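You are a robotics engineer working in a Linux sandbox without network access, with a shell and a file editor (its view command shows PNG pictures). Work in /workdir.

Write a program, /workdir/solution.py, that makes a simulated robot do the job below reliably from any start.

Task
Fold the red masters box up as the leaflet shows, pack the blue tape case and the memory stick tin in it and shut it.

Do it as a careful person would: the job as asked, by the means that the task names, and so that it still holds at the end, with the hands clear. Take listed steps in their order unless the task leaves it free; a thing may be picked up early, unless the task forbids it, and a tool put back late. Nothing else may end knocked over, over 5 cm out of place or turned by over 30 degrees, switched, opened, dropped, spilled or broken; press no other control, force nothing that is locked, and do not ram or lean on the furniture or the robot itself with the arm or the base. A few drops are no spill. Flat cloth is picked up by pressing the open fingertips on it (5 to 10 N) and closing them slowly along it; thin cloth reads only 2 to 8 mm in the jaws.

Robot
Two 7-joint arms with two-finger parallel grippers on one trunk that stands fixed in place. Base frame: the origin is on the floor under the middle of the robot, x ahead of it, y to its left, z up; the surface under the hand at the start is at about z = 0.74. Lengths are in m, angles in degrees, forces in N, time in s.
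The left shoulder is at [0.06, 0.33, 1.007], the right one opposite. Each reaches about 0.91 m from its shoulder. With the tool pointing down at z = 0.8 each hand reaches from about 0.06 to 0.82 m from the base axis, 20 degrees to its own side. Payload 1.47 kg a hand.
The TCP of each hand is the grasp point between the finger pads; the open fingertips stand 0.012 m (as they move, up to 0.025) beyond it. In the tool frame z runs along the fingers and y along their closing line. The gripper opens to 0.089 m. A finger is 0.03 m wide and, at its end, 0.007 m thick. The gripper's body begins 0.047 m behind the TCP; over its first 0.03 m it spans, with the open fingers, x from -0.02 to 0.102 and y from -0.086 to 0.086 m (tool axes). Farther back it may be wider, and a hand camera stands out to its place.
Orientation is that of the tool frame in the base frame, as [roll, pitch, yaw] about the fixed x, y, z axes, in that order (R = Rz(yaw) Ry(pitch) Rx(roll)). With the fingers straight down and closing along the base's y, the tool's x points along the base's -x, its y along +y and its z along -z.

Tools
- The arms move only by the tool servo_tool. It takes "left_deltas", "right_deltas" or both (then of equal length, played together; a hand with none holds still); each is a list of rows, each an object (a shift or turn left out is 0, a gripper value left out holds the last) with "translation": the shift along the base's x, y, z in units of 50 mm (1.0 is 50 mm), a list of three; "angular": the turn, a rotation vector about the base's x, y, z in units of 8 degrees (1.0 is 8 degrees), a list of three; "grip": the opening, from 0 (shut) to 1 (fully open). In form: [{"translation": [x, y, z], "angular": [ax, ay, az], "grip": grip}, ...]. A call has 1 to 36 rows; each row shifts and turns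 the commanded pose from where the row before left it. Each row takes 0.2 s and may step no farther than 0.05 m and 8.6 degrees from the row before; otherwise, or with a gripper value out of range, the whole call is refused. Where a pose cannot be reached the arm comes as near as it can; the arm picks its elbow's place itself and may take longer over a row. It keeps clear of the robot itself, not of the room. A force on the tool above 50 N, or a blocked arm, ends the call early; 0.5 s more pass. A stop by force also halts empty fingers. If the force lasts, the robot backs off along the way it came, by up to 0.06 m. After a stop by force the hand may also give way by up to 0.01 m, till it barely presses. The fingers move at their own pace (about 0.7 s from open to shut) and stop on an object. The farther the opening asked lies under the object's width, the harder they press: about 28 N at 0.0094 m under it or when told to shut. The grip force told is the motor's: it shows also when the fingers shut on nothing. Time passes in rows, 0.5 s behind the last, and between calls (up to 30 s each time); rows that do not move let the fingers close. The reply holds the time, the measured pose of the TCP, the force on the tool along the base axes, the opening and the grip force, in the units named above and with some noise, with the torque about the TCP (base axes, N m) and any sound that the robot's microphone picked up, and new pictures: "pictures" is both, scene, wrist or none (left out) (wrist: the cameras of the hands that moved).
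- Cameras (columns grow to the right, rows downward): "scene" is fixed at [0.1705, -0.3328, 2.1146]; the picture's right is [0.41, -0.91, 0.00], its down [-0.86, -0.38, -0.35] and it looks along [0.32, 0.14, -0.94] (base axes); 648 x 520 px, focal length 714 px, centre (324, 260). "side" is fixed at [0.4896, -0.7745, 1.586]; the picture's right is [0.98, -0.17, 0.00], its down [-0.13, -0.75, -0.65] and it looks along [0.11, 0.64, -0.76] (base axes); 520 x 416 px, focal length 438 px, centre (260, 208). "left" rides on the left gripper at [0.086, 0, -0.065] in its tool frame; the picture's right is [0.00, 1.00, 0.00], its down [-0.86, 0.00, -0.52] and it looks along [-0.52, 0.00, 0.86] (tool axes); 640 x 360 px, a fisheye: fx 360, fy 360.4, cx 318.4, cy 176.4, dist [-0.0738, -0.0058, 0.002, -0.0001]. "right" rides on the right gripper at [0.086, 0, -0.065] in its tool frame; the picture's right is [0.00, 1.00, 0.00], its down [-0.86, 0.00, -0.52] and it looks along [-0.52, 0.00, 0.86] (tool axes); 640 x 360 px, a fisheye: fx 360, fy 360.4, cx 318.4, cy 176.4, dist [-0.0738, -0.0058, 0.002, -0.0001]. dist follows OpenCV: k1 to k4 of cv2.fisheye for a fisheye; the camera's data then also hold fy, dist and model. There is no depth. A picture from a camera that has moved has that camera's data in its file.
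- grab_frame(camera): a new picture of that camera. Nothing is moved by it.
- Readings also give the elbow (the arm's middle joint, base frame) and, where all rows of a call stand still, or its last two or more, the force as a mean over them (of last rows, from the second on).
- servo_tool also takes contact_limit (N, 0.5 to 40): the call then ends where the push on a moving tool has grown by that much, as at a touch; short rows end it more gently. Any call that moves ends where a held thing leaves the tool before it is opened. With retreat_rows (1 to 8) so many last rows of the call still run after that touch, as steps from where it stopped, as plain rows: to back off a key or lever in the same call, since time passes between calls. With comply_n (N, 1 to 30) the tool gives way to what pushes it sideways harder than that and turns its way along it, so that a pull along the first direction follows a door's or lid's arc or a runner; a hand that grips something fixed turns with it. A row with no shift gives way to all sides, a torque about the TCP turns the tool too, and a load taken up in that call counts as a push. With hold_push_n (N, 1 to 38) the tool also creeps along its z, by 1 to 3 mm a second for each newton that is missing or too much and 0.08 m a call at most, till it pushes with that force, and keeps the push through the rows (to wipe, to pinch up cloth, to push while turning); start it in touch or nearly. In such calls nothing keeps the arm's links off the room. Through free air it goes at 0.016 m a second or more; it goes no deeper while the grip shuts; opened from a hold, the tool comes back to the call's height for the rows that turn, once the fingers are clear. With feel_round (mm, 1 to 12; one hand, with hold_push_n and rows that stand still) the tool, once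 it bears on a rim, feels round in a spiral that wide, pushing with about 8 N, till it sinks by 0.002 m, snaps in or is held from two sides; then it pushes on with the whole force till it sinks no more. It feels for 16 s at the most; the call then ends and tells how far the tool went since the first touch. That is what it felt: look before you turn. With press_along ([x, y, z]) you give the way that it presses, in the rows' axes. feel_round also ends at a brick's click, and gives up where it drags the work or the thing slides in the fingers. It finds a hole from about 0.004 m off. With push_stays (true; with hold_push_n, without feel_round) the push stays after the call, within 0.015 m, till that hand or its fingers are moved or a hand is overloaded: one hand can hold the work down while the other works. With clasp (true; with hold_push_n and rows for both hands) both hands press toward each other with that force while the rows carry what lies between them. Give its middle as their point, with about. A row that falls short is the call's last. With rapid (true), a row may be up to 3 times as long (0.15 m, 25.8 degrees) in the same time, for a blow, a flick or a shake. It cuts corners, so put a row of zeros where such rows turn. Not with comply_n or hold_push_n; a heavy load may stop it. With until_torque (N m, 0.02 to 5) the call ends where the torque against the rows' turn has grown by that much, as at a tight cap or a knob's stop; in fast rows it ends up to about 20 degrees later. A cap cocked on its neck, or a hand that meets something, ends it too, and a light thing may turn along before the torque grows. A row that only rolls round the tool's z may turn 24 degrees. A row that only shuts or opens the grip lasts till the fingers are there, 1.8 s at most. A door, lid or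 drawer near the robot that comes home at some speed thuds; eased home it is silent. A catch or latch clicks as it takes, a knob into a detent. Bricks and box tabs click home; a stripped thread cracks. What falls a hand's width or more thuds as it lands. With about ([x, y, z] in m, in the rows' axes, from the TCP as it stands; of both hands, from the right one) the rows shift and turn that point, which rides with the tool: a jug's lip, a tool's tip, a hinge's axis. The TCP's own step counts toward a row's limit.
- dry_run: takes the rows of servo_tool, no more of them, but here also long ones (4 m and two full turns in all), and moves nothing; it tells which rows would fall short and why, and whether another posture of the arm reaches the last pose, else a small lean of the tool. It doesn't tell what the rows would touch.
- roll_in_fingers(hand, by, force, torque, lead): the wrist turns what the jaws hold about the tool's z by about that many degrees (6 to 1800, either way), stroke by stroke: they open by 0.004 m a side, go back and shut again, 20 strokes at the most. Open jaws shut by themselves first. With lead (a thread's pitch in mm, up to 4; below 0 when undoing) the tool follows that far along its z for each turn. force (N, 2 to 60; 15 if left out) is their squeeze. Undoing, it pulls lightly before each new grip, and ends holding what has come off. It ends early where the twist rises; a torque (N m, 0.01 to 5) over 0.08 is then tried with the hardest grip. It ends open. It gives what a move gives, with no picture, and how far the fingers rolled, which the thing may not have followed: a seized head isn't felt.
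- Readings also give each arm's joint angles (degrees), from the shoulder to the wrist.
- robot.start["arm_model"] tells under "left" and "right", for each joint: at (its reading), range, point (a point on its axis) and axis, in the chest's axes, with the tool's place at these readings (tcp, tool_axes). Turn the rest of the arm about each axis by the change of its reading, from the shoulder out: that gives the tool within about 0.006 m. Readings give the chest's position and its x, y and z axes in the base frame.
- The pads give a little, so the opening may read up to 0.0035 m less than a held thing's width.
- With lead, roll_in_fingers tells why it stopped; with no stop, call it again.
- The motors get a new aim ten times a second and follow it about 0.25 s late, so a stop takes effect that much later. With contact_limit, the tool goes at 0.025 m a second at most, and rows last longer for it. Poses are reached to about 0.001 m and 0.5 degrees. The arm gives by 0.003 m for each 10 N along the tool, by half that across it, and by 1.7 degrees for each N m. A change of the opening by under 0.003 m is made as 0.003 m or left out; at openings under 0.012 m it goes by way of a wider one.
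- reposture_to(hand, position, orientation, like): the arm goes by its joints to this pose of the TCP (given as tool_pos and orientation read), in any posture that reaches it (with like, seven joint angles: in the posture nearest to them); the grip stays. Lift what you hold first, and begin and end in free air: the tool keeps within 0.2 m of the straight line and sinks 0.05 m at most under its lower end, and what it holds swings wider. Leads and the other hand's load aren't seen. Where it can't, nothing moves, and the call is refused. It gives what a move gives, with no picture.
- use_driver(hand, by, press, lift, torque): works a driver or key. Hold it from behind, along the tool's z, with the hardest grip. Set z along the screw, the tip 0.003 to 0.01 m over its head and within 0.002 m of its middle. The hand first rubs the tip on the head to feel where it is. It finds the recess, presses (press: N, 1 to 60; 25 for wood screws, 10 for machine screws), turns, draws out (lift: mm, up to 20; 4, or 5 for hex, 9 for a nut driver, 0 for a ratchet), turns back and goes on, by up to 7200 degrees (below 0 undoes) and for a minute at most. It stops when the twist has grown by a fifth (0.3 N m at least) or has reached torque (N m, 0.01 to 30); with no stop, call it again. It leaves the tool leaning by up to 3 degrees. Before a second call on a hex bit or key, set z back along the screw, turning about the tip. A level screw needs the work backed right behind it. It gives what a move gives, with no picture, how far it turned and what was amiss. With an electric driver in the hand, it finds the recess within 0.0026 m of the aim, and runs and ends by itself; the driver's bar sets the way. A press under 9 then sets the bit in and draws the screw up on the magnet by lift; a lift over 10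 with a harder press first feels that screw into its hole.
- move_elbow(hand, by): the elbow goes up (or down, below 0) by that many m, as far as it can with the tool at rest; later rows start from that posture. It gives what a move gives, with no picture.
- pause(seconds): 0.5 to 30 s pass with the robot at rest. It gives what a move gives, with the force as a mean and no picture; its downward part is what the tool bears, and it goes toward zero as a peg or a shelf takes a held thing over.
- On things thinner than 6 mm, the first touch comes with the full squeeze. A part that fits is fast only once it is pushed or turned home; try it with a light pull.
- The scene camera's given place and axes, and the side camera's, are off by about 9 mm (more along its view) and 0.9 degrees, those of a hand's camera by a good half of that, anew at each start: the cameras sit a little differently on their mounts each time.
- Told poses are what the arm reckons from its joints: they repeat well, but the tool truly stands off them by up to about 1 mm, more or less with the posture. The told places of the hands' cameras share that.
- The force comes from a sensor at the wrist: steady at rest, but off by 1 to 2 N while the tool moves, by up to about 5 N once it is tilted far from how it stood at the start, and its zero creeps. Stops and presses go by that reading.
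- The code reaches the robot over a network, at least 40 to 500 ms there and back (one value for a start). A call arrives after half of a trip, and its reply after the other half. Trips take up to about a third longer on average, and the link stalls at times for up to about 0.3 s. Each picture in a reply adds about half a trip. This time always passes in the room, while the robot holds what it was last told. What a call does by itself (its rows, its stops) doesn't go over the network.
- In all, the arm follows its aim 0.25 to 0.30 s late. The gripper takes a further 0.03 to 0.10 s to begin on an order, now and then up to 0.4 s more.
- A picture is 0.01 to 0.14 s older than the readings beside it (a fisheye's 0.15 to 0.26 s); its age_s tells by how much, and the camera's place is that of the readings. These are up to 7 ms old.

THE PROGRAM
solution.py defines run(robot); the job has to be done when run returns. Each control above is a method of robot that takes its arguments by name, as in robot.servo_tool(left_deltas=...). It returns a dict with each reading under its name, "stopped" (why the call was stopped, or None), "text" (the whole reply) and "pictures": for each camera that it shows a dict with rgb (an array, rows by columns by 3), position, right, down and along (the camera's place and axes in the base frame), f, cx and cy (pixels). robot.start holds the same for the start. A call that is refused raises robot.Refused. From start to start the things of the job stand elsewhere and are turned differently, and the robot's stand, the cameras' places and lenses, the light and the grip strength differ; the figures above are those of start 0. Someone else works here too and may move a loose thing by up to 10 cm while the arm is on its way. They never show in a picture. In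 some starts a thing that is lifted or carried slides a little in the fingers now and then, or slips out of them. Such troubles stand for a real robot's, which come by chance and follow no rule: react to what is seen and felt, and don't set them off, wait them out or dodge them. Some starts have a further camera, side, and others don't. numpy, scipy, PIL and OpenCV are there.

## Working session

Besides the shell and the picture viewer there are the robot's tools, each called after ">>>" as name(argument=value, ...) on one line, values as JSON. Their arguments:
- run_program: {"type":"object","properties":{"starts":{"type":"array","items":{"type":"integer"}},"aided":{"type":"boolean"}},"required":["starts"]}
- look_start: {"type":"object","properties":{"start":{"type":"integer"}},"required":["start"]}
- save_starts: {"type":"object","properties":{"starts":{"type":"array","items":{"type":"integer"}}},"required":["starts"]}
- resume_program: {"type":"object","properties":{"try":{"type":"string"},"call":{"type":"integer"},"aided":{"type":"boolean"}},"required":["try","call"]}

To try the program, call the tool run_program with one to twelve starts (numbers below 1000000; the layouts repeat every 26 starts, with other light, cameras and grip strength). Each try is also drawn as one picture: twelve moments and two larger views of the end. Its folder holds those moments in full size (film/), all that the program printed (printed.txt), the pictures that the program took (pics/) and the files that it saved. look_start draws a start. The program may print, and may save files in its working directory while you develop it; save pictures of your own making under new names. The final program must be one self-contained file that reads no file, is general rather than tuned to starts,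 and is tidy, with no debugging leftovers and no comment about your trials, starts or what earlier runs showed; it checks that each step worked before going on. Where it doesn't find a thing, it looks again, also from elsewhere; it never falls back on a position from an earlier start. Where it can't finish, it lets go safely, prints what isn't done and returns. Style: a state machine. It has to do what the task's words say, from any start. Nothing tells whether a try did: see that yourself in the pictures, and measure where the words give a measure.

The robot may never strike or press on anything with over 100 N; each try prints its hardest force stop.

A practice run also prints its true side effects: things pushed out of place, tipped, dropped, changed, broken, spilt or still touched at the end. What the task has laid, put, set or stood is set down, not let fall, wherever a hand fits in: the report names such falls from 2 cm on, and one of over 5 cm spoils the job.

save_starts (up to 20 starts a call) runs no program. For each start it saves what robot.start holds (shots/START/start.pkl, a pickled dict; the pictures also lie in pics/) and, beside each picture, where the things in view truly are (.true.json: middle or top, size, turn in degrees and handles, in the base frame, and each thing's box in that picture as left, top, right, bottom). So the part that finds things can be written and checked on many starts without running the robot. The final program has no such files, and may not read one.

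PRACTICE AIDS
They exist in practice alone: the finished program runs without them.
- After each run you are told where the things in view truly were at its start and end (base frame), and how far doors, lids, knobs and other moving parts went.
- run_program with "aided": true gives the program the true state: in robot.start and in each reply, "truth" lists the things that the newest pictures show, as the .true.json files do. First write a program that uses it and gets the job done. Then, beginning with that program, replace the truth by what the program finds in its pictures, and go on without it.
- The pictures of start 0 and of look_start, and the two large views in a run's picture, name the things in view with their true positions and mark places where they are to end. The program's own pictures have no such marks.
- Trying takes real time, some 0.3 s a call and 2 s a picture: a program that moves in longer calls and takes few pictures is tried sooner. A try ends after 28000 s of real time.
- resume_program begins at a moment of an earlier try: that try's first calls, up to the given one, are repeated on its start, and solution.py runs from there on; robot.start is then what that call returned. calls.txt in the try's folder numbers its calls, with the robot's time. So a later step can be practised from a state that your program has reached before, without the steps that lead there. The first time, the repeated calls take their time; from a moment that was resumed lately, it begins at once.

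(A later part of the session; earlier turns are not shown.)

>>> run_program(starts=[116,117,118,119,120,121,122,123,124,125,126,127])

```text
start 116: the program ran to its end; ended at 1194 s after 449 calls; force stops 0; side effects: none; picture: runs/096_start116/film.png
truly, at the start (base frame, m): red masters box middle [0.571, 0.0, 0.741], turned -69.0 degrees; blue tape case middle [0.472, 0.216, 0.748], turned -92.0 degrees; red masters box inside top [0.573, 0.001, 0.743], turned -69.0 degrees; memory stick tin middle [0.512, -0.231, 0.748], turned -163.0 degrees; red masters box right front ear middle [0.525, -0.136, 0.741], turned to 0.0 degrees (shut 90.0, open 0.0); red masters box inner wall middle [0.445, -0.048, 0.741], turned to 0.0 degrees (shut 90.0, open 0.0); red masters box wall top middle [0.465, -0.04, 0.741], turned to 0.0 degrees (shut 90.0, open 0.0); red masters box left front ear middle [0.446, 0.07, 0.741], turned to 0.0 degrees (shut 90.0, open 0.0); red masters box front wall middle [0.486, -0.032, 0.741], turned to -0.0 degrees (shut 90.0, open 0.0); red masters box right side middle [0.611, -0.103, 0.741], turned to 0.0 degrees (shut 90.0, open 0.0); red masters box left side middle [0.531, 0.103, 0.741], turned to 0.0 degrees (shut 90.0, open 0.0); red masters box left back ear middle [0.616, 0.135, 0.741], turned to 0.0 degrees (shut 90.0, open 0.0); red masters box right back ear middle [0.695, -0.071, 0.741], turned to 0.0 degrees (shut 90.0, open 0.0); red masters box back wall middle [0.656, 0.033, 0.741], turned to 0.0 degrees (shut 90.0, open 0.0); red masters box left lid wing middle [0.702, 0.158, 0.741], turned to 0.0 degrees (shut 90.0, open 0.0)
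truly, at the end (base frame, m): red masters box middle [0.52, -0.025, 0.741], turned -1.0 degrees; blue tape case middle [0.484, -0.013, 0.751], turned -91.0 degrees; red masters box inside top [0.52, -0.023, 0.743], turned -1.0 degrees; memory stick tin middle [0.559, -0.016, 0.751], turned 89.0 degrees; red masters box left front ear middle [0.451, -0.092, 0.761], turned to 89.5 degrees (shut 90.0, open 0.0)
truly, parts that move: red masters box right front ear turns from 90 (shut) to 0 (open) degrees: 0 at the start, -27.5 to 138 on the way, 89.5 at the end; red masters box inner wall turns from 90 (shut) to 0 (open) degrees: 0 at the start, -0.8 to 108.3 on the way, 89.4 at the end; red masters box wall top turns from 90 (shut) to 0 (open) degrees: 0 at the start, 0 to 100.2 on the way, 89.5 at the end; red masters box left front ear turns from 90 (shut) to 0 (open) degrees: 0 at the start, -28.4 to 143.3 on the way, 89.5 at the end; red masters box front wall turns from 90 (shut) to 0 (open) degrees: -0 at the start, -0 to 90.7 on the way, 89.2 at the end; red masters box right side turns from 90 (shut) to 0 (open) degrees: 0 at the start, 0 to 145.8 on the way, 89.5 at the end; red masters box left side turns from 90 (shut) to 0 (open) degrees: 0 at the start, 0 to 146.9 on the way, 89.5 at the end; red masters box left back ear turns from 90 (shut) to 0 (open) degrees: 0 at the start, -28.4 to 154.4 on the way, 89.2 at the end
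The box is folded, packed and shut.

start 117: the program ran to its end; ended at 1222 s after 463 calls; force stops 0; side effects: none; picture: runs/096_start117/film.png
truly, at the start (base frame, m): red masters box middle [0.518, 0.163, 0.741], turned -70.0 degrees; blue tape case middle [0.427, 0.361, 0.748], turned -92.0 degrees; red masters box inside top [0.519, 0.164, 0.743], turned -70.0 degrees; memory stick tin middle [0.498, -0.091, 0.748], turned -7.0 degrees; red masters box left side middle [0.48, 0.267, 0.741], turned to 0.0 degrees (shut 90.0, open 0.0); red masters box left back ear middle [0.564, 0.298, 0.741], turned to 0.0 degrees (shut 90.0, open 0.0); red masters box right front ear middle [0.47, 0.028, 0.741], turned to 0.0 degrees (shut 90.0, open 0.0); red masters box left front ear middle [0.394, 0.235, 0.741], turned to 0.0 degrees (shut 90.0, open 0.0); red masters box left lid wing middle [0.651, 0.32, 0.741], turned to 0.0 degrees (shut 90.0, open 0.0); red masters box right side middle [0.556, 0.059, 0.741], turned to 0.0 degrees (shut 90.0, open 0.0); red masters box back wall middle [0.603, 0.195, 0.741], turned to 0.0 degrees (shut 90.0, open 0.0); red masters box front wall middle [0.433, 0.132, 0.741], turned to -0.0 degrees (shut 90.0, open 0.0); red masters box inner wall middle [0.391, 0.117, 0.741], turned to 0.0 degrees (shut 90.0, open 0.0); red masters box wall top middle [0.412, 0.124, 0.741], turned to 0.0 degrees (shut 90.0, open 0.0); red masters box lid middle [0.683, 0.224, 0.741], turned to 0.0 degrees (shut 90.0, open 0.0); red masters box right back ear middle [0.64, 0.091, 0.741], turned to 0.0 degrees (shut 90.0, open 0.0)
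truly, at the end (base frame, m): red masters box middle [0.516, -0.021, 0.741], turned -1.0 degrees; blue tape case middle [0.478, -0.013, 0.751], turned -91.0 degrees; red masters box inside top [0.516, -0.02, 0.743], turned -1.0 degrees; memory stick tin middle [0.554, -0.015, 0.751], turned -91.0 degrees; red masters box left front ear middle [0.447, -0.089, 0.761], turned to 89.5 degrees (shut 90.0, open 0.0)
truly, parts that move: red masters box left side turns from 90 (shut) to 0 (open) degrees: 0 at the start, 0 to 146.7 on the way, 89.2 at the end; red masters box left back ear turns from 90 (shut) to 0 (open) degrees: 0 at the start, -29.2 to 152.4 on the way, 89.2 at the end; red masters box right front ear turns from 90 (shut) to 0 (open) degrees: 0 at the start, -31 to 140.2 on the way, 89.5 at the end; red masters box left front ear turns from 90 (shut) to 0 (open) degrees: 0 at the start, -29.3 to 142.5 on the way, 89.5 at the end; red masters box left lid wing turns from 90 (shut) to 0 (open) degrees: 0 at the start, 0 to 158.4 on the way, 91.2 at the end; red masters box right side turns from 90 (shut) to 0 (open) degrees: 0 at the start, 0 to 147.1 on the way, 89.2 at the end; red masters box back wall turns from 90 (shut) to 0 (open) degrees: 0 at the start, 0 to 90.7 on the way, 86.8 at the end; red masters box front wall turns from 90 (shut) to 0 (open) degrees: -0 at the start, -0 to 90.6 on the way, 89.2 at the end
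clear_tin_away: the right hand does not hold its load
pack_tin: the right hand does not hold its load
The box is folded, packed and shut.

start 118: the program ran to its end; ended at 1150 s after 472 calls; force stops 0; side effects: none; picture: runs/096_start118/film.png
truly, at the start (base frame, m): red masters box middle [0.565, -0.07, 0.741], turned -107.0 degrees; blue tape case middle [0.506, 0.198, 0.748], turned -97.0 degrees; red masters box inside top [0.567, -0.07, 0.743], turned -107.0 degrees; memory stick tin middle [0.495, -0.296, 0.748], turned -94.0 degrees; red masters box right side middle [0.532, -0.175, 0.741], turned to 0.0 degrees (shut 90.0, open 0.0); red masters box right front ear middle [0.445, -0.148, 0.741], turned to 0.0 degrees (shut 90.0, open 0.0); red masters box right back ear middle [0.618, -0.202, 0.741], turned to 0.0 degrees (shut 90.0, open 0.0); red masters box left front ear middle [0.511, 0.063, 0.741], turned to 0.0 degrees (shut 90.0, open 0.0); red masters box inner wall middle [0.436, -0.029, 0.741], turned to 0.0 degrees (shut 90.0, open 0.0); red masters box wall top middle [0.457, -0.036, 0.741], turned to 0.0 degrees (shut 90.0, open 0.0); red masters box front wall middle [0.478, -0.043, 0.741], turned to -0.0 degrees (shut 90.0, open 0.0); red masters box right lid wing middle [0.706, -0.22, 0.741], turned to 0.0 degrees (shut 90.0, open 0.0); box leaflet middle [0.769, -0.47, 0.873], turned -83.0 degrees; red masters box back wall middle [0.652, -0.097, 0.741], turned to 0.0 degrees (shut 90.0, open 0.0); red masters box left side middle [0.598, 0.036, 0.741], turned to 0.0 degrees (shut 90.0, open 0.0); red masters box lid middle [0.733, -0.122, 0.741], turned to 0.0 degrees (shut 90.0, open 0.0)
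truly, at the end (base frame, m): red masters box middle [0.521, -0.024, 0.741], turned -1.0 degrees; red masters box inside top [0.521, -0.022, 0.743], turned -1.0 degrees; memory stick tin middle [0.56, -0.016, 0.751], turned -92.0 degrees; red masters box left front ear middle [0.452, -0.091, 0.761], turned to 89.5 degrees (shut 90.0, open 0.0)
truly, parts that move: red masters box right side turns from 90 (shut) to 0 (open) degrees: 0 at the start, 0 to 146.3 on the way, 89.4 at the end; red masters box right front ear turns from 90 (shut) to 0 (open) degrees: 0 at the start, -27.9 to 139.7 on the way, 89.5 at the end; red masters box right back ear turns from 90 (shut) to 0 (open) degrees: 0 at the start, -27.9 to 155.7 on the way, 89.2 at the end; red masters box left front ear turns from 90 (shut) to 0 (open) degrees: 0 at the start, -27.8 to 143.2 on the way, 89.5 at the end; red masters box inner wall turns from 90 (shut) to 0 (open) degrees: 0 at the start, -1.1 to 108.2 on the way, 89.5 at the end; red masters box wall top turns from 90 (shut) to 0 (open) degrees: 0 at the start, 0 to 101.3 on the way, 89.4 at the end; red masters box front wall turns from 90 (shut) to 0 (open) degrees: -0 at the start, -0 to 90.7 on the way, 89.2 at the end; red masters box right lid wing turns from 90 (shut) to 0 (open) degrees: 0 at the start, 0 to 165.2 on the way, 96.4 at the end
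The box is folded, packed and shut.

start 119: the program ran to its end; ended at 1191 s after 472 calls; force stops 0; side effects: none; picture: runs/096_start119/film.png
truly, at the start (base frame, m): red masters box middle [0.563, 0.002, 0.741], turned -112.0 degrees; blue tape case middle [0.535, 0.215, 0.748], turned -91.0 degrees; red masters box inside top [0.565, 0.002, 0.743], turned -112.0 degrees; memory stick tin middle [0.478, -0.183, 0.748], turned 25.0 degrees; red masters box right front ear middle [0.436, -0.065, 0.741], turned to 0.0 degrees (shut 90.0, open 0.0); red masters box right side middle [0.521, -0.1, 0.741], turned to 0.0 degrees (shut 90.0, open 0.0); red masters box right back ear middle [0.604, -0.134, 0.741], turned to 0.0 degrees (shut 90.0, open 0.0); red masters box front wall middle [0.479, 0.037, 0.741], turned to -0.0 degrees (shut 90.0, open 0.0); red masters box wall top middle [0.459, 0.045, 0.741], turned to 0.0 degrees (shut 90.0, open 0.0); red masters box inner wall middle [0.438, 0.054, 0.741], turned to 0.0 degrees (shut 90.0, open 0.0); red masters box left front ear middle [0.521, 0.139, 0.741], turned to 0.0 degrees (shut 90.0, open 0.0); red masters box back wall middle [0.647, -0.032, 0.741], turned to 0.0 degrees (shut 90.0, open 0.0); red masters box right lid wing middle [0.69, -0.159, 0.741], turned to 0.0 degrees (shut 90.0, open 0.0); red masters box lid middle [0.726, -0.065, 0.741], turned to 0.0 degrees (shut 90.0, open 0.0); red masters box left side middle [0.605, 0.105, 0.741], turned to 0.0 degrees (shut 90.0, open 0.0); red masters box left back ear middle [0.688, 0.07, 0.741], turned to 0.0 degrees (shut 90.0, open 0.0)
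truly, at the end (base frame, m): red masters box middle [0.521, -0.024, 0.741], turned -1.0 degrees; blue tape case middle [0.485, -0.011, 0.751], turned -90.0 degrees; red masters box inside top [0.521, -0.023, 0.743], turned -1.0 degrees; memory stick tin middle [0.56, -0.018, 0.751], turned -91.0 degrees; red masters box left front ear middle [0.452, -0.092, 0.761], turned to 89.5 degrees (shut 90.0, open 0.0)
truly, parts that move: red masters box right front ear turns from 90 (shut) to 0 (open) degrees: 0 at the start, -27.9 to 138.1 on the way, 89.5 at the end; red masters box right side turns from 90 (shut) to 0 (open) degrees: 0 at the start, 0 to 146.3 on the way, 89.4 at the end; red masters box right back ear turns from 90 (shut) to 0 (open) degrees: 0 at the start, -27.9 to 152.5 on the way, 89.2 at the end; red masters box front wall turns from 90 (shut) to 0 (open) degrees: -0 at the start, -0 to 90.7 on the way, 89.2 at the end; red masters box wall top turns from 90 (shut) to 0 (open) degrees: 0 at the start, 0 to 98.6 on the way, 91.1 at the end; red masters box inner wall turns from 90 (shut) to 0 (open) degrees: 0 at the start, -0.5 to 108.5 on the way, 87.8 at the end; red masters box left front ear turns from 90 (shut) to 0 (open) degrees: 0 at the start, -30.9 to 141.8 on the way, 89.5 at the end; red masters box back wall turns from 90 (shut) to 0 (open) degrees: 0 at the start, -0.3 to 90.7 on the way, 86.9 at the end
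The box is folded, packed and shut.

start 120: the program ran to its end; ended at 1170 s after 454 calls; force stops 0; side effects: none; picture: runs/096_start120/film.png
truly, at the start (base frame, m): red masters box middle [0.577, 0.027, 0.741], turned -95.0 degrees; blue tape case middle [0.51, 0.281, 0.748], turned -85.0 degrees; red masters box inside top [0.579, 0.027, 0.743], turned -95.0 degrees; memory stick tin middle [0.53, -0.184, 0.748], turned -98.0 degrees; red masters box right front ear middle [0.476, -0.075, 0.741], turned to 0.0 degrees (shut 90.0, open 0.0); red masters box right side middle [0.567, -0.083, 0.741], turned to 0.0 degrees (shut 90.0, open 0.0); red masters box wall top middle [0.465, 0.037, 0.741], turned to 0.0 degrees (shut 90.0, open 0.0); red masters box inner wall middle [0.443, 0.039, 0.741], turned to 0.0 degrees (shut 90.0, open 0.0); red masters box front wall middle [0.487, 0.035, 0.741], turned to -0.0 degrees (shut 90.0, open 0.0); red masters box left front ear middle [0.496, 0.145, 0.741], turned to 0.0 degrees (shut 90.0, open 0.0); red masters box right back ear middle [0.657, -0.091, 0.741], turned to 0.0 degrees (shut 90.0, open 0.0); red masters box left side middle [0.587, 0.137, 0.741], turned to 0.0 degrees (shut 90.0, open 0.0); red masters box back wall middle [0.668, 0.019, 0.741], turned to 0.0 degrees (shut 90.0, open 0.0); red masters box right lid wing middle [0.746, -0.09, 0.741], turned to 0.0 degrees (shut 90.0, open 0.0); red masters box left back ear middle [0.677, 0.129, 0.741], turned to 0.0 degrees (shut 90.0, open 0.0); red masters box lid middle [0.753, 0.011, 0.741], turned to 0.0 degrees (shut 90.0, open 0.0)
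truly, at the end (base frame, m): red masters box middle [0.518, -0.025, 0.741], turned -1.0 degrees; blue tape case middle [0.483, -0.015, 0.751], turned -91.0 degrees; red masters box inside top [0.518, -0.023, 0.743], turned -1.0 degrees; memory stick tin middle [0.558, -0.017, 0.751], turned -91.0 degrees; red masters box left front ear middle [0.449, -0.092, 0.761], turned to 89.5 degrees (shut 90.0, open 0.0)
truly, parts that move: red masters box right front ear turns from 90 (shut) to 0 (open) degrees: 0 at the start, -27.9 to 140.6 on the way, 89.5 at the end; red masters box right side turns from 90 (shut) to 0 (open) degrees: 0 at the start, 0 to 146.3 on the way, 89.5 at the end; red masters box wall top turns from 90 (shut) to 0 (open) degrees: 0 at the start, 0 to 98.8 on the way, 89.1 at the end; red masters box inner wall turns from 90 (shut) to 0 (open) degrees: 0 at the start, -0.6 to 108.4 on the way, 89.8 at the end; red masters box front wall turns from 90 (shut) to 0 (open) degrees: -0 at the start, -0 to 90.7 on the way, 89.2 at the end; red masters box left front ear turns from 90 (shut) to 0 (open) degrees: 0 at the start, -27.9 to 143.7 on the way, 89.5 at the end; red masters box right back ear turns from 90 (shut) to 0 (open) degrees: 0 at the start, -27.9 to 153.7 on the way, 89.2 at the end; red masters box left side turns from 90 (shut) to 0 (open) degrees: 0 at the start, 0 to 146.2 on the way, 89.5 at the end
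The box is folded, packed and shut.

start 121: the program ran to its end; ended at 1083 s after 438 calls; force stops 0; side effects: none; picture: runs/096_start121/film.png
truly, at the start (base frame, m): red masters box middle [0.521, 0.025, 0.741], turned -79.0 degrees; blue tape case middle [0.449, 0.196, 0.748], turned -87.0 degrees; red masters box inside top [0.523, 0.025, 0.743], turned -79.0 degrees; memory stick tin middle [0.457, -0.346, 0.748], turned -84.0 degrees; red masters box left front ear middle [0.41, 0.116, 0.741], turned to 0.0 degrees (shut 90.0, open 0.0); red masters box left side middle [0.5, 0.134, 0.741], turned to 0.0 degrees (shut 90.0, open 0.0); red masters box left back ear middle [0.588, 0.151, 0.741], turned to 0.0 degrees (shut 90.0, open 0.0); red masters box front wall middle [0.432, 0.008, 0.741], turned to -0.0 degrees (shut 90.0, open 0.0); red masters box wall top middle [0.41, 0.003, 0.741], turned to 0.0 degrees (shut 90.0, open 0.0); red masters box inner wall middle [0.388, -0.001, 0.741], turned to 0.0 degrees (shut 90.0, open 0.0); red masters box right front ear middle [0.452, -0.101, 0.741], turned to 0.0 degrees (shut 90.0, open 0.0); red masters box back wall middle [0.61, 0.042, 0.741], turned to 0.0 degrees (shut 90.0, open 0.0); red masters box left lid wing middle [0.677, 0.159, 0.741], turned to 0.0 degrees (shut 90.0, open 0.0); red masters box right side middle [0.542, -0.084, 0.741], turned to 0.0 degrees (shut 90.0, open 0.0); red masters box lid middle [0.694, 0.059, 0.741], turned to 0.0 degrees (shut 90.0, open 0.0); red masters box right back ear middle [0.63, -0.066, 0.741], turned to 0.0 degrees (shut 90.0, open 0.0)
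truly, at the end (base frame, m): red masters box middle [0.52, -0.024, 0.741], turned 0.0 degrees; blue tape case middle [0.486, -0.014, 0.751], turned -90.0 degrees; red masters box inside top [0.52, -0.022, 0.743], turned 0.0 degrees; memory stick tin middle [0.561, -0.016, 0.751], turned -89.0 degrees; red masters box left front ear middle [0.452, -0.092, 0.761], turned to 89.5 degrees (shut 90.0, open 0.0)
truly, parts that move: red masters box left front ear turns from 90 (shut) to 0 (open) degrees: 0 at the start, -28.4 to 139.6 on the way, 89.5 at the end; red masters box left side turns from 90 (shut) to 0 (open) degrees: 0 at the start, 0 to 146.5 on the way, 89.5 at the end; red masters box left back ear turns from 90 (shut) to 0 (open) degrees: 0 at the start, -28.3 to 150.5 on the way, 89.3 at the end; red masters box front wall turns from 90 (shut) to 0 (open) degrees: -0 at the start, -0 to 90.7 on the way, 89.2 at the end; red masters box wall top turns from 90 (shut) to 0 (open) degrees: 0 at the start, 0 to 100.5 on the way, 89.8 at the end; red masters box inner wall turns from 90 (shut) to 0 (open) degrees: 0 at the start, -0.7 to 108.1 on the way, 89.2 at the end; red masters box right front ear turns from 90 (shut) to 0 (open) degrees: 0 at the start, -27.9 to 145.5 on the way, 89.5 at the end; red masters box back wall turns from 90 (shut) to 0 (open) degrees: 0 at the start, -0.3 to 90.7 on the way, 86.8 at the end
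The box is folded, packed and shut.

start 122: the program ran to its end; ended at 1116 s after 452 calls; force stops 0; side effects: none; picture: runs/096_start122/film.png
truly, at the start (base frame, m): red masters box middle [0.546, 0.042, 0.741], turned -95.0 degrees; blue tape case middle [0.494, 0.263, 0.748], turned -93.0 degrees; red masters box inside top [0.548, 0.042, 0.743], turned -95.0 degrees; memory stick tin middle [0.523, -0.217, 0.748], turned -87.0 degrees; red masters box right front ear middle [0.445, -0.061, 0.741], turned to 0.0 degrees (shut 90.0, open 0.0); red masters box right side middle [0.537, -0.069, 0.741], turned to 0.0 degrees (shut 90.0, open 0.0); red masters box left front ear middle [0.464, 0.159, 0.741], turned to 0.0 degrees (shut 90.0, open 0.0); red masters box left side middle [0.555, 0.152, 0.741], turned to 0.0 degrees (shut 90.0, open 0.0); red masters box right back ear middle [0.626, -0.076, 0.741], turned to 0.0 degrees (shut 90.0, open 0.0); red masters box front wall middle [0.455, 0.049, 0.741], turned to -0.0 degrees (shut 90.0, open 0.0); red masters box inner wall middle [0.411, 0.053, 0.741], turned to 0.0 degrees (shut 90.0, open 0.0); red masters box wall top middle [0.433, 0.051, 0.741], turned to 0.0 degrees (shut 90.0, open 0.0); red masters box back wall middle [0.636, 0.034, 0.741], turned to 0.0 degrees (shut 90.0, open 0.0); red masters box left back ear middle [0.645, 0.144, 0.741], turned to 0.0 degrees (shut 90.0, open 0.0); red masters box right lid wing middle [0.716, -0.074, 0.741], turned to 0.0 degrees (shut 90.0, open 0.0)
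truly, at the end (base frame, m): red masters box middle [0.522, -0.027, 0.741], turned -1.0 degrees; blue tape case middle [0.488, -0.015, 0.751], turned -91.0 degrees; red masters box inside top [0.522, -0.026, 0.743], turned -1.0 degrees; memory stick tin middle [0.563, -0.017, 0.751], turned -91.0 degrees; red masters box left front ear middle [0.452, -0.095, 0.761], turned to 89.5 degrees (shut 90.0, open 0.0)
truly, parts that move: red masters box right front ear turns from 90 (shut) to 0 (open) degrees: 0 at the start, -30.5 to 143.9 on the way, 89.5 at the end; red masters box right side turns from 90 (shut) to 0 (open) degrees: 0 at the start, 0 to 147 on the way, 89.4 at the end; red masters box left front ear turns from 90 (shut) to 0 (open) degrees: 0 at the start, -27.9 to 141.6 on the way, 89.5 at the end; red masters box left side turns from 90 (shut) to 0 (open) degrees: 0 at the start, 0 to 146.3 on the way, 89.4 at the end; red masters box right back ear turns from 90 (shut) to 0 (open) degrees: 0 at the start, -30.4 to 153.6 on the way, 89.2 at the end; red masters box front wall turns from 90 (shut) to 0 (open) degrees: -0 at the start, -0 to 90.6 on the way, 89.2 at the end; red masters box inner wall turns from 90 (shut) to 0 (open) degrees: 0 at the start, -1.1 to 108.5 on the way, 89.5 at the end; red masters box wall top turns from 90 (shut) to 0 (open) degrees: 0 at the start, 0 to 100.9 on the way, 89.5 at the end
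The box is folded, packed and shut.

start 123: the program ran to its end; ended at 1237 s after 494 calls; force stops 0; side effects: none; picture: runs/096_start123/film.png
truly, at the start (base frame, m): red masters box middle [0.605, -0.052, 0.741], turned -54.0 degrees; blue tape case middle [0.561, 0.174, 0.748], turned -89.0 degrees; red masters box inside top [0.607, -0.051, 0.743], turned -54.0 degrees; memory stick tin middle [0.565, -0.369, 0.748], turned -83.0 degrees; red masters box inner wall middle [0.496, -0.132, 0.741], turned to 0.0 degrees (shut 90.0, open 0.0); red masters box left side middle [0.54, 0.037, 0.741], turned to 0.0 degrees (shut 90.0, open 0.0); red masters box wall top middle [0.514, -0.119, 0.741], turned to 0.0 degrees (shut 90.0, open 0.0); red masters box left front ear middle [0.466, -0.017, 0.741], turned to 0.0 degrees (shut 90.0, open 0.0); red masters box front wall middle [0.532, -0.106, 0.741], turned to -0.0 degrees (shut 90.0, open 0.0); red masters box left back ear middle [0.613, 0.09, 0.741], turned to 0.0 degrees (shut 90.0, open 0.0); red masters box right front ear middle [0.597, -0.195, 0.741], turned to 0.0 degrees (shut 90.0, open 0.0); red masters box left lid wing middle [0.69, 0.135, 0.741], turned to 0.0 degrees (shut 90.0, open 0.0); red masters box right side middle [0.671, -0.141, 0.741], turned to 0.0 degrees (shut 90.0, open 0.0); red masters box back wall middle [0.679, 0.002, 0.741], turned to 0.0 degrees (shut 90.0, open 0.0); red masters box lid middle [0.748, 0.052, 0.741], turned to 0.0 degrees (shut 90.0, open 0.0)
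truly, at the end (base frame, m): red masters box middle [0.516, -0.029, 0.741], turned -1.0 degrees; blue tape case middle [0.521, 0.44, 0.748], turned -180.0 degrees; red masters box inside top [0.516, -0.028, 0.743], turned -1.0 degrees; memory stick tin middle [0.565, -0.369, 0.748], turned -83.0 degrees; red masters box lid flap middle [0.518, 0.203, 0.815], turned to 71.4 degrees (shut 90.0, open 0.0); red masters box left lid wing middle [0.431, 0.139, 0.791], turned to 90.5 degrees (shut 90.0, open 0.0); red masters box lid middle [0.518, 0.141, 0.777], turned to 0.1 degrees (shut 90.0, open 0.0); red masters box left front ear middle [0.447, -0.097, 0.761], turned to 89.5 degrees (shut 90.0, open 0.0)
truly, parts that move: red masters box inner wall turns from 90 (shut) to 0 (open) degrees: 0 at the start, -0.9 to 108.2 on the way, 87.7 at the end; red masters box left side turns from 90 (shut) to 0 (open) degrees: 0 at the start, 0 to 146.4 on the way, 89.4 at the end; red masters box wall top turns from 90 (shut) to 0 (open) degrees: 0 at the start, 0 to 99.2 on the way, 91.2 at the end; red masters box left front ear turns from 90 (shut) to 0 (open) degrees: 0 at the start, -28.1 to 143.5 on the way, 89.5 at the end; red masters box front wall turns from 90 (shut) to 0 (open) degrees: -0 at the start, -0 to 90.6 on the way, 89.2 at the end; red masters box left back ear turns from 90 (shut) to 0 (open) degrees: 0 at the start, -28.1 to 157.1 on the way, 87.2 at the end; red masters box right front ear turns from 90 (shut) to 0 (open) degrees: 0 at the start, -28 to 139.1 on the way, 89.5 at the end; red masters box left lid wing turns from 90 (shut) to 0 (open) degrees: 0 at the start, 0 to 156.3 on the way, 90.5 at the end
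fold_wings_and_flap: the edge slipped off the pad
fold_wings_and_flap: the edge slipped off the pad
fold_wings_and_flap: the edge slipped off the pad
fold_wings_and_flap: the edge slipped off the pad
fold_wings_and_flap: the edge slipped off the pad
Not done: fold wings and flap, pack tape, pack tin, shut lid

start 124: the program ran to its end; ended at 1191 s after 473 calls; force stops 0; side effects: none; picture: runs/096_start124/film.png
truly, at the start (base frame, m): red masters box middle [0.585, 0.059, 0.741], turned -93.0 degrees; blue tape case middle [0.432, 0.218, 0.748], turned -84.0 degrees; red masters box inside top [0.587, 0.059, 0.743], turned -93.0 degrees; memory stick tin middle [0.433, -0.183, 0.748], turned 43.0 degrees; red masters box left side middle [0.592, 0.17, 0.741], turned to 0.0 degrees (shut 90.0, open 0.0); red masters box left front ear middle [0.5, 0.175, 0.741], turned to 0.0 degrees (shut 90.0, open 0.0); red masters box left back ear middle [0.682, 0.164, 0.741], turned to 0.0 degrees (shut 90.0, open 0.0); red masters box front wall middle [0.494, 0.065, 0.741], turned to -0.0 degrees (shut 90.0, open 0.0); red masters box left lid wing middle [0.77, 0.149, 0.741], turned to 0.0 degrees (shut 90.0, open 0.0); red masters box wall top middle [0.472, 0.066, 0.741], turned to 0.0 degrees (shut 90.0, open 0.0); red masters box back wall middle [0.676, 0.054, 0.741], turned to 0.0 degrees (shut 90.0, open 0.0); red masters box inner wall middle [0.45, 0.068, 0.741], turned to 0.0 degrees (shut 90.0, open 0.0); red masters box right front ear middle [0.487, -0.045, 0.741], turned to 0.0 degrees (shut 90.0, open 0.0); red masters box lid middle [0.761, 0.049, 0.741], turned to 0.0 degrees (shut 90.0, open 0.0); red masters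 box right side middle [0.578, -0.051, 0.741], turned to 0.0 degrees (shut 90.0, open 0.0); red masters box right back ear middle [0.668, -0.056, 0.741], turned to 0.0 degrees (shut 90.0, open 0.0)
truly, at the end (base frame, m): red masters box middle [0.522, -0.026, 0.741], turned -2.0 degrees; blue tape case middle [0.483, -0.014, 0.751], turned -93.0 degrees; red masters box inside top [0.522, -0.024, 0.743], turned -2.0 degrees; memory stick tin middle [0.561, -0.019, 0.751], turned 87.0 degrees; red masters box left front ear middle [0.452, -0.092, 0.761], turned to 89.5 degrees (shut 90.0, open 0.0)
truly, parts that move: red masters box left side turns from 90 (shut) to 0 (open) degrees: 0 at the start, 0 to 146.7 on the way, 89 at the end; red masters box left front ear turns from 90 (shut) to 0 (open) degrees: 0 at the start, -29.3 to 144.4 on the way, 89.5 at the end; red masters box left back ear turns from 90 (shut) to 0 (open) degrees: 0 at the start, -29.2 to 152.8 on the way, 89.3 at the end; red masters box front wall turns from 90 (shut) to 0 (open) degrees: -0 at the start, -0 to 90.6 on the way, 89.2 at the end; red masters box left lid wing turns from 90 (shut) to 0 (open) degrees: 0 at the start, 0 to 157.5 on the way, 90.8 at the end; red masters box wall top turns from 90 (shut) to 0 (open) degrees: 0 at the start, 0 to 100.4 on the way, 89.4 at the end; red masters box back wall turns from 90 (shut) to 0 (open) degrees: 0 at the start, -0.3 to 90.7 on the way, 87.8 at the end; red masters box inner wall turns from 90 (shut) to 0 (open) degrees: 0 at the start, -0.6 to 108.6 on the way, 89.5 at the end
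The box is folded, packed and shut.

start 125: the program ran to its end; ended at 1331 s after 520 calls; force stops 0; side effects: none; picture: runs/096_start125/film.png
truly, at the start (base frame, m): red masters box middle [0.58, 0.074, 0.741], turned -79.0 degrees; blue tape case middle [0.492, 0.266, 0.748], turned -90.0 degrees; red masters box inside top [0.582, 0.074, 0.743], turned -79.0 degrees; memory stick tin middle [0.497, -0.182, 0.748], turned 18.0 degrees; red masters box left front ear middle [0.469, 0.165, 0.741], turned to 0.0 degrees (shut 90.0, open 0.0); red masters box left side middle [0.559, 0.183, 0.741], turned to 0.0 degrees (shut 90.0, open 0.0); red masters box left back ear middle [0.648, 0.199, 0.741], turned to 0.0 degrees (shut 90.0, open 0.0); red masters box right front ear middle [0.511, -0.052, 0.741], turned to 0.0 degrees (shut 90.0, open 0.0); red masters box inner wall middle [0.447, 0.049, 0.741], turned to 0.0 degrees (shut 90.0, open 0.0); red masters box wall top middle [0.469, 0.053, 0.741], turned to 0.0 degrees (shut 90.0, open 0.0); red masters box front wall middle [0.491, 0.057, 0.741], turned to -0.0 degrees (shut 90.0, open 0.0); red masters box left lid wing middle [0.737, 0.207, 0.741], turned to 0.0 degrees (shut 90.0, open 0.0); red masters box right side middle [0.601, -0.035, 0.741], turned to 0.0 degrees (shut 90.0, open 0.0); red masters box back wall middle [0.669, 0.091, 0.741], turned to 0.0 degrees (shut 90.0, open 0.0)
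truly, at the end (base frame, m): red masters box middle [0.513, -0.029, 0.741], turned 1.0 degrees; blue tape case middle [0.478, -0.019, 0.751], turned -89.0 degrees; red masters box inside top [0.513, -0.027, 0.743], turned 1.0 degrees; memory stick tin middle [0.553, -0.02, 0.751], turned -89.0 degrees; red masters box left front ear middle [0.446, -0.098, 0.761], turned to 89.5 degrees (shut 90.0, open 0.0)
truly, parts that move: red masters box left front ear turns from 90 (shut) to 0 (open) degrees: 0 at the start, -25.2 to 141.4 on the way, 89.5 at the end; red masters box left side turns from 90 (shut) to 0 (open) degrees: 0 at the start, 0 to 144.9 on the way, 89.5 at the end; red masters box left back ear turns from 90 (shut) to 0 (open) degrees: 0 at the start, -25.2 to 157.4 on the way, 89.2 at the end; red masters box right front ear turns from 90 (shut) to 0 (open) degrees: 0 at the start, -27.2 to 139.8 on the way, 89.5 at the end; red masters box inner wall turns from 90 (shut) to 0 (open) degrees: 0 at the start, -1.4 to 108.4 on the way, 89.2 at the end; red masters box wall top turns from 90 (shut) to 0 (open) degrees: 0 at the start, 0 to 100.9 on the way, 89.8 at the end; red masters box front wall turns from 90 (shut) to 0 (open) degrees: -0 at the start, -0 to 91.4 on the way, 89.2 at the end; red masters box left lid wing turns from 90 (shut) to 0 (open) degrees: 0 at the start, 0 to 155.9 on the way, 90.8 at the end
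fold_front: the inner wall did not come down
The box is folded, packed and shut.

start 126: the program ran to its end; ended at 1264 s after 454 calls; force stops 0; side effects: none; picture: runs/096_start126/film.png
truly, at the start (base frame, m): red masters box middle [0.524, 0.113, 0.741], turned -79.0 degrees; blue tape case middle [0.506, 0.296, 0.748], turned -89.0 degrees; red masters box inside top [0.526, 0.113, 0.743], turned -79.0 degrees; memory stick tin middle [0.523, -0.189, 0.748], turned -89.0 degrees; red masters box right front ear middle [0.454, -0.013, 0.741], turned to 0.0 degrees (shut 90.0, open 0.0); red masters box right side middle [0.545, 0.004, 0.741], turned to 0.0 degrees (shut 90.0, open 0.0); red masters box wall top middle [0.413, 0.092, 0.741], turned to 0.0 degrees (shut 90.0, open 0.0); red masters box front wall middle [0.435, 0.096, 0.741], turned to -0.0 degrees (shut 90.0, open 0.0); red masters box inner wall middle [0.391, 0.088, 0.741], turned to 0.0 degrees (shut 90.0, open 0.0); red masters box right back ear middle [0.633, 0.021, 0.741], turned to 0.0 degrees (shut 90.0, open 0.0); red masters box left front ear middle [0.413, 0.204, 0.741], turned to 0.0 degrees (shut 90.0, open 0.0); red masters box left side middle [0.503, 0.222, 0.741], turned to 0.0 degrees (shut 90.0, open 0.0); red masters box back wall middle [0.613, 0.13, 0.741], turned to 0.0 degrees (shut 90.0, open 0.0); red masters box right lid wing middle [0.718, 0.047, 0.741], turned to 0.0 degrees (shut 90.0, open 0.0); red masters box left back ear middle [0.592, 0.238, 0.741], turned to 0.0 degrees (shut 90.0, open 0.0); red masters box lid middle [0.697, 0.146, 0.741], turned to 0.0 degrees (shut 90.0, open 0.0)
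truly, at the end (base frame, m): red masters box middle [0.518, -0.024, 0.741], turned -1.0 degrees; red masters box inside top [0.518, -0.022, 0.743], turned -1.0 degrees; memory stick tin middle [0.557, -0.016, 0.751], turned -90.0 degrees; red masters box left front ear middle [0.449, -0.091, 0.761], turned to 89.5 degrees (shut 90.0, open 0.0)
truly, parts that move: red masters box right front ear turns from 90 (shut) to 0 (open) degrees: 0 at the start, -27.9 to 144.8 on the way, 89.5 at the end; red masters box right side turns from 90 (shut) to 0 (open) degrees: 0 at the start, 0 to 146.1 on the way, 89.2 at the end; red masters box wall top turns from 90 (shut) to 0 (open) degrees: 0 at the start, 0 to 100.7 on the way, 91 at the end; red masters box front wall turns from 90 (shut) to 0 (open) degrees: -0 at the start, -0 to 90.6 on the way, 89.2 at the end; red masters box inner wall turns from 90 (shut) to 0 (open) degrees: 0 at the start, -0.1 to 108.9 on the way, 87.9 at the end; red masters box right back ear turns from 90 (shut) to 0 (open) degrees: 0 at the start, -27.9 to 156.6 on the way, 89.2 at the end; red masters box left front ear turns from 90 (shut) to 0 (open) degrees: 0 at the start, -28.4 to 139.6 on the way, 89.5 at the end; red masters box left side turns from 90 (shut) to 0 (open) degrees: 0 at the start, 0 to 146.5 on the way, 89.2 at the end
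The box is folded, packed and shut.

start 127: the program ran to its end; ended at 1133 s after 449 calls; force stops 0; side effects: none; picture: runs/096_start127/film.png
truly, at the start (base frame, m): red masters box middle [0.501, 0.049, 0.741], turned -65.0 degrees; blue tape case middle [0.474, 0.283, 0.748], turned 141.0 degrees; red masters box inside top [0.503, 0.049, 0.743], turned -65.0 degrees; memory stick tin middle [0.442, -0.161, 0.748], turned -86.0 degrees; red masters box left back ear middle [0.537, 0.186, 0.741], turned to 0.0 degrees (shut 90.0, open 0.0); red masters box left side middle [0.455, 0.149, 0.741], turned to 0.0 degrees (shut 90.0, open 0.0); red masters box right front ear middle [0.464, -0.09, 0.741], turned to 0.0 degrees (shut 90.0, open 0.0); red masters box left lid wing middle [0.622, 0.215, 0.741], turned to 0.0 degrees (shut 90.0, open 0.0); red masters box left front ear middle [0.372, 0.111, 0.741], turned to 0.0 degrees (shut 90.0, open 0.0); red masters box right side middle [0.548, -0.052, 0.741], turned to 0.0 degrees (shut 90.0, open 0.0); red masters box back wall middle [0.584, 0.087, 0.741], turned to 0.0 degrees (shut 90.0, open 0.0); red masters box inner wall middle [0.379, -0.008, 0.741], turned to 0.0 degrees (shut 90.0, open 0.0); red masters box wall top middle [0.399, 0.001, 0.741], turned to 0.0 degrees (shut 90.0, open 0.0); red masters box front wall middle [0.419, 0.011, 0.741], turned to -0.0 degrees (shut 90.0, open 0.0); red masters box lid middle [0.661, 0.122, 0.741], turned to 0.0 degrees (shut 90.0, open 0.0); red masters box right back ear middle [0.629, -0.014, 0.741], turned to 0.0 degrees (shut 90.0, open 0.0)
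truly, at the end (base frame, m): red masters box middle [0.515, -0.021, 0.741], turned 0.0 degrees; blue tape case middle [0.479, -0.009, 0.751], turned -92.0 degrees; red masters box inside top [0.515, -0.02, 0.743], turned 0.0 degrees; memory stick tin middle [0.554, -0.014, 0.751], turned -90.0 degrees; rubber stamp middle [0.45, -0.8, 0.899], turned -90.0 degrees; red masters box left front ear middle [0.446, -0.089, 0.761], turned to 89.5 degrees (shut 90.0, open 0.0)
truly, parts that move: red masters box left back ear turns from 90 (shut) to 0 (open) degrees: 0 at the start, -27.9 to 153.7 on the way, 89.2 at the end; red masters box left side turns from 90 (shut) to 0 (open) degrees: 0 at the start, 0 to 146.3 on the way, 89.3 at the end; red masters box right front ear turns from 90 (shut) to 0 (open) degrees: 0 at the start, -27.9 to 139.8 on the way, 89.5 at the end; red masters box left lid wing turns from 90 (shut) to 0 (open) degrees: 0 at the start, 0 to 159 on the way, 91.4 at the end; red masters box left front ear turns from 90 (shut) to 0 (open) degrees: 0 at the start, -27.9 to 142 on the way, 89.5 at the end; red masters box right side turns from 90 (shut) to 0 (open) degrees: 0 at the start, 0 to 146.3 on the way, 89.3 at the end; red masters box back wall turns from 90 (shut) to 0 (open) degrees: 0 at the start, -0.2 to 90.7 on the way, 86.8 at the end; red masters box inner wall turns from 90 (shut) to 0 (open) degrees: 0 at the start, -1.5 to 108.2 on the way, 87.7 at the end
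The box is folded, packed and shut.
```

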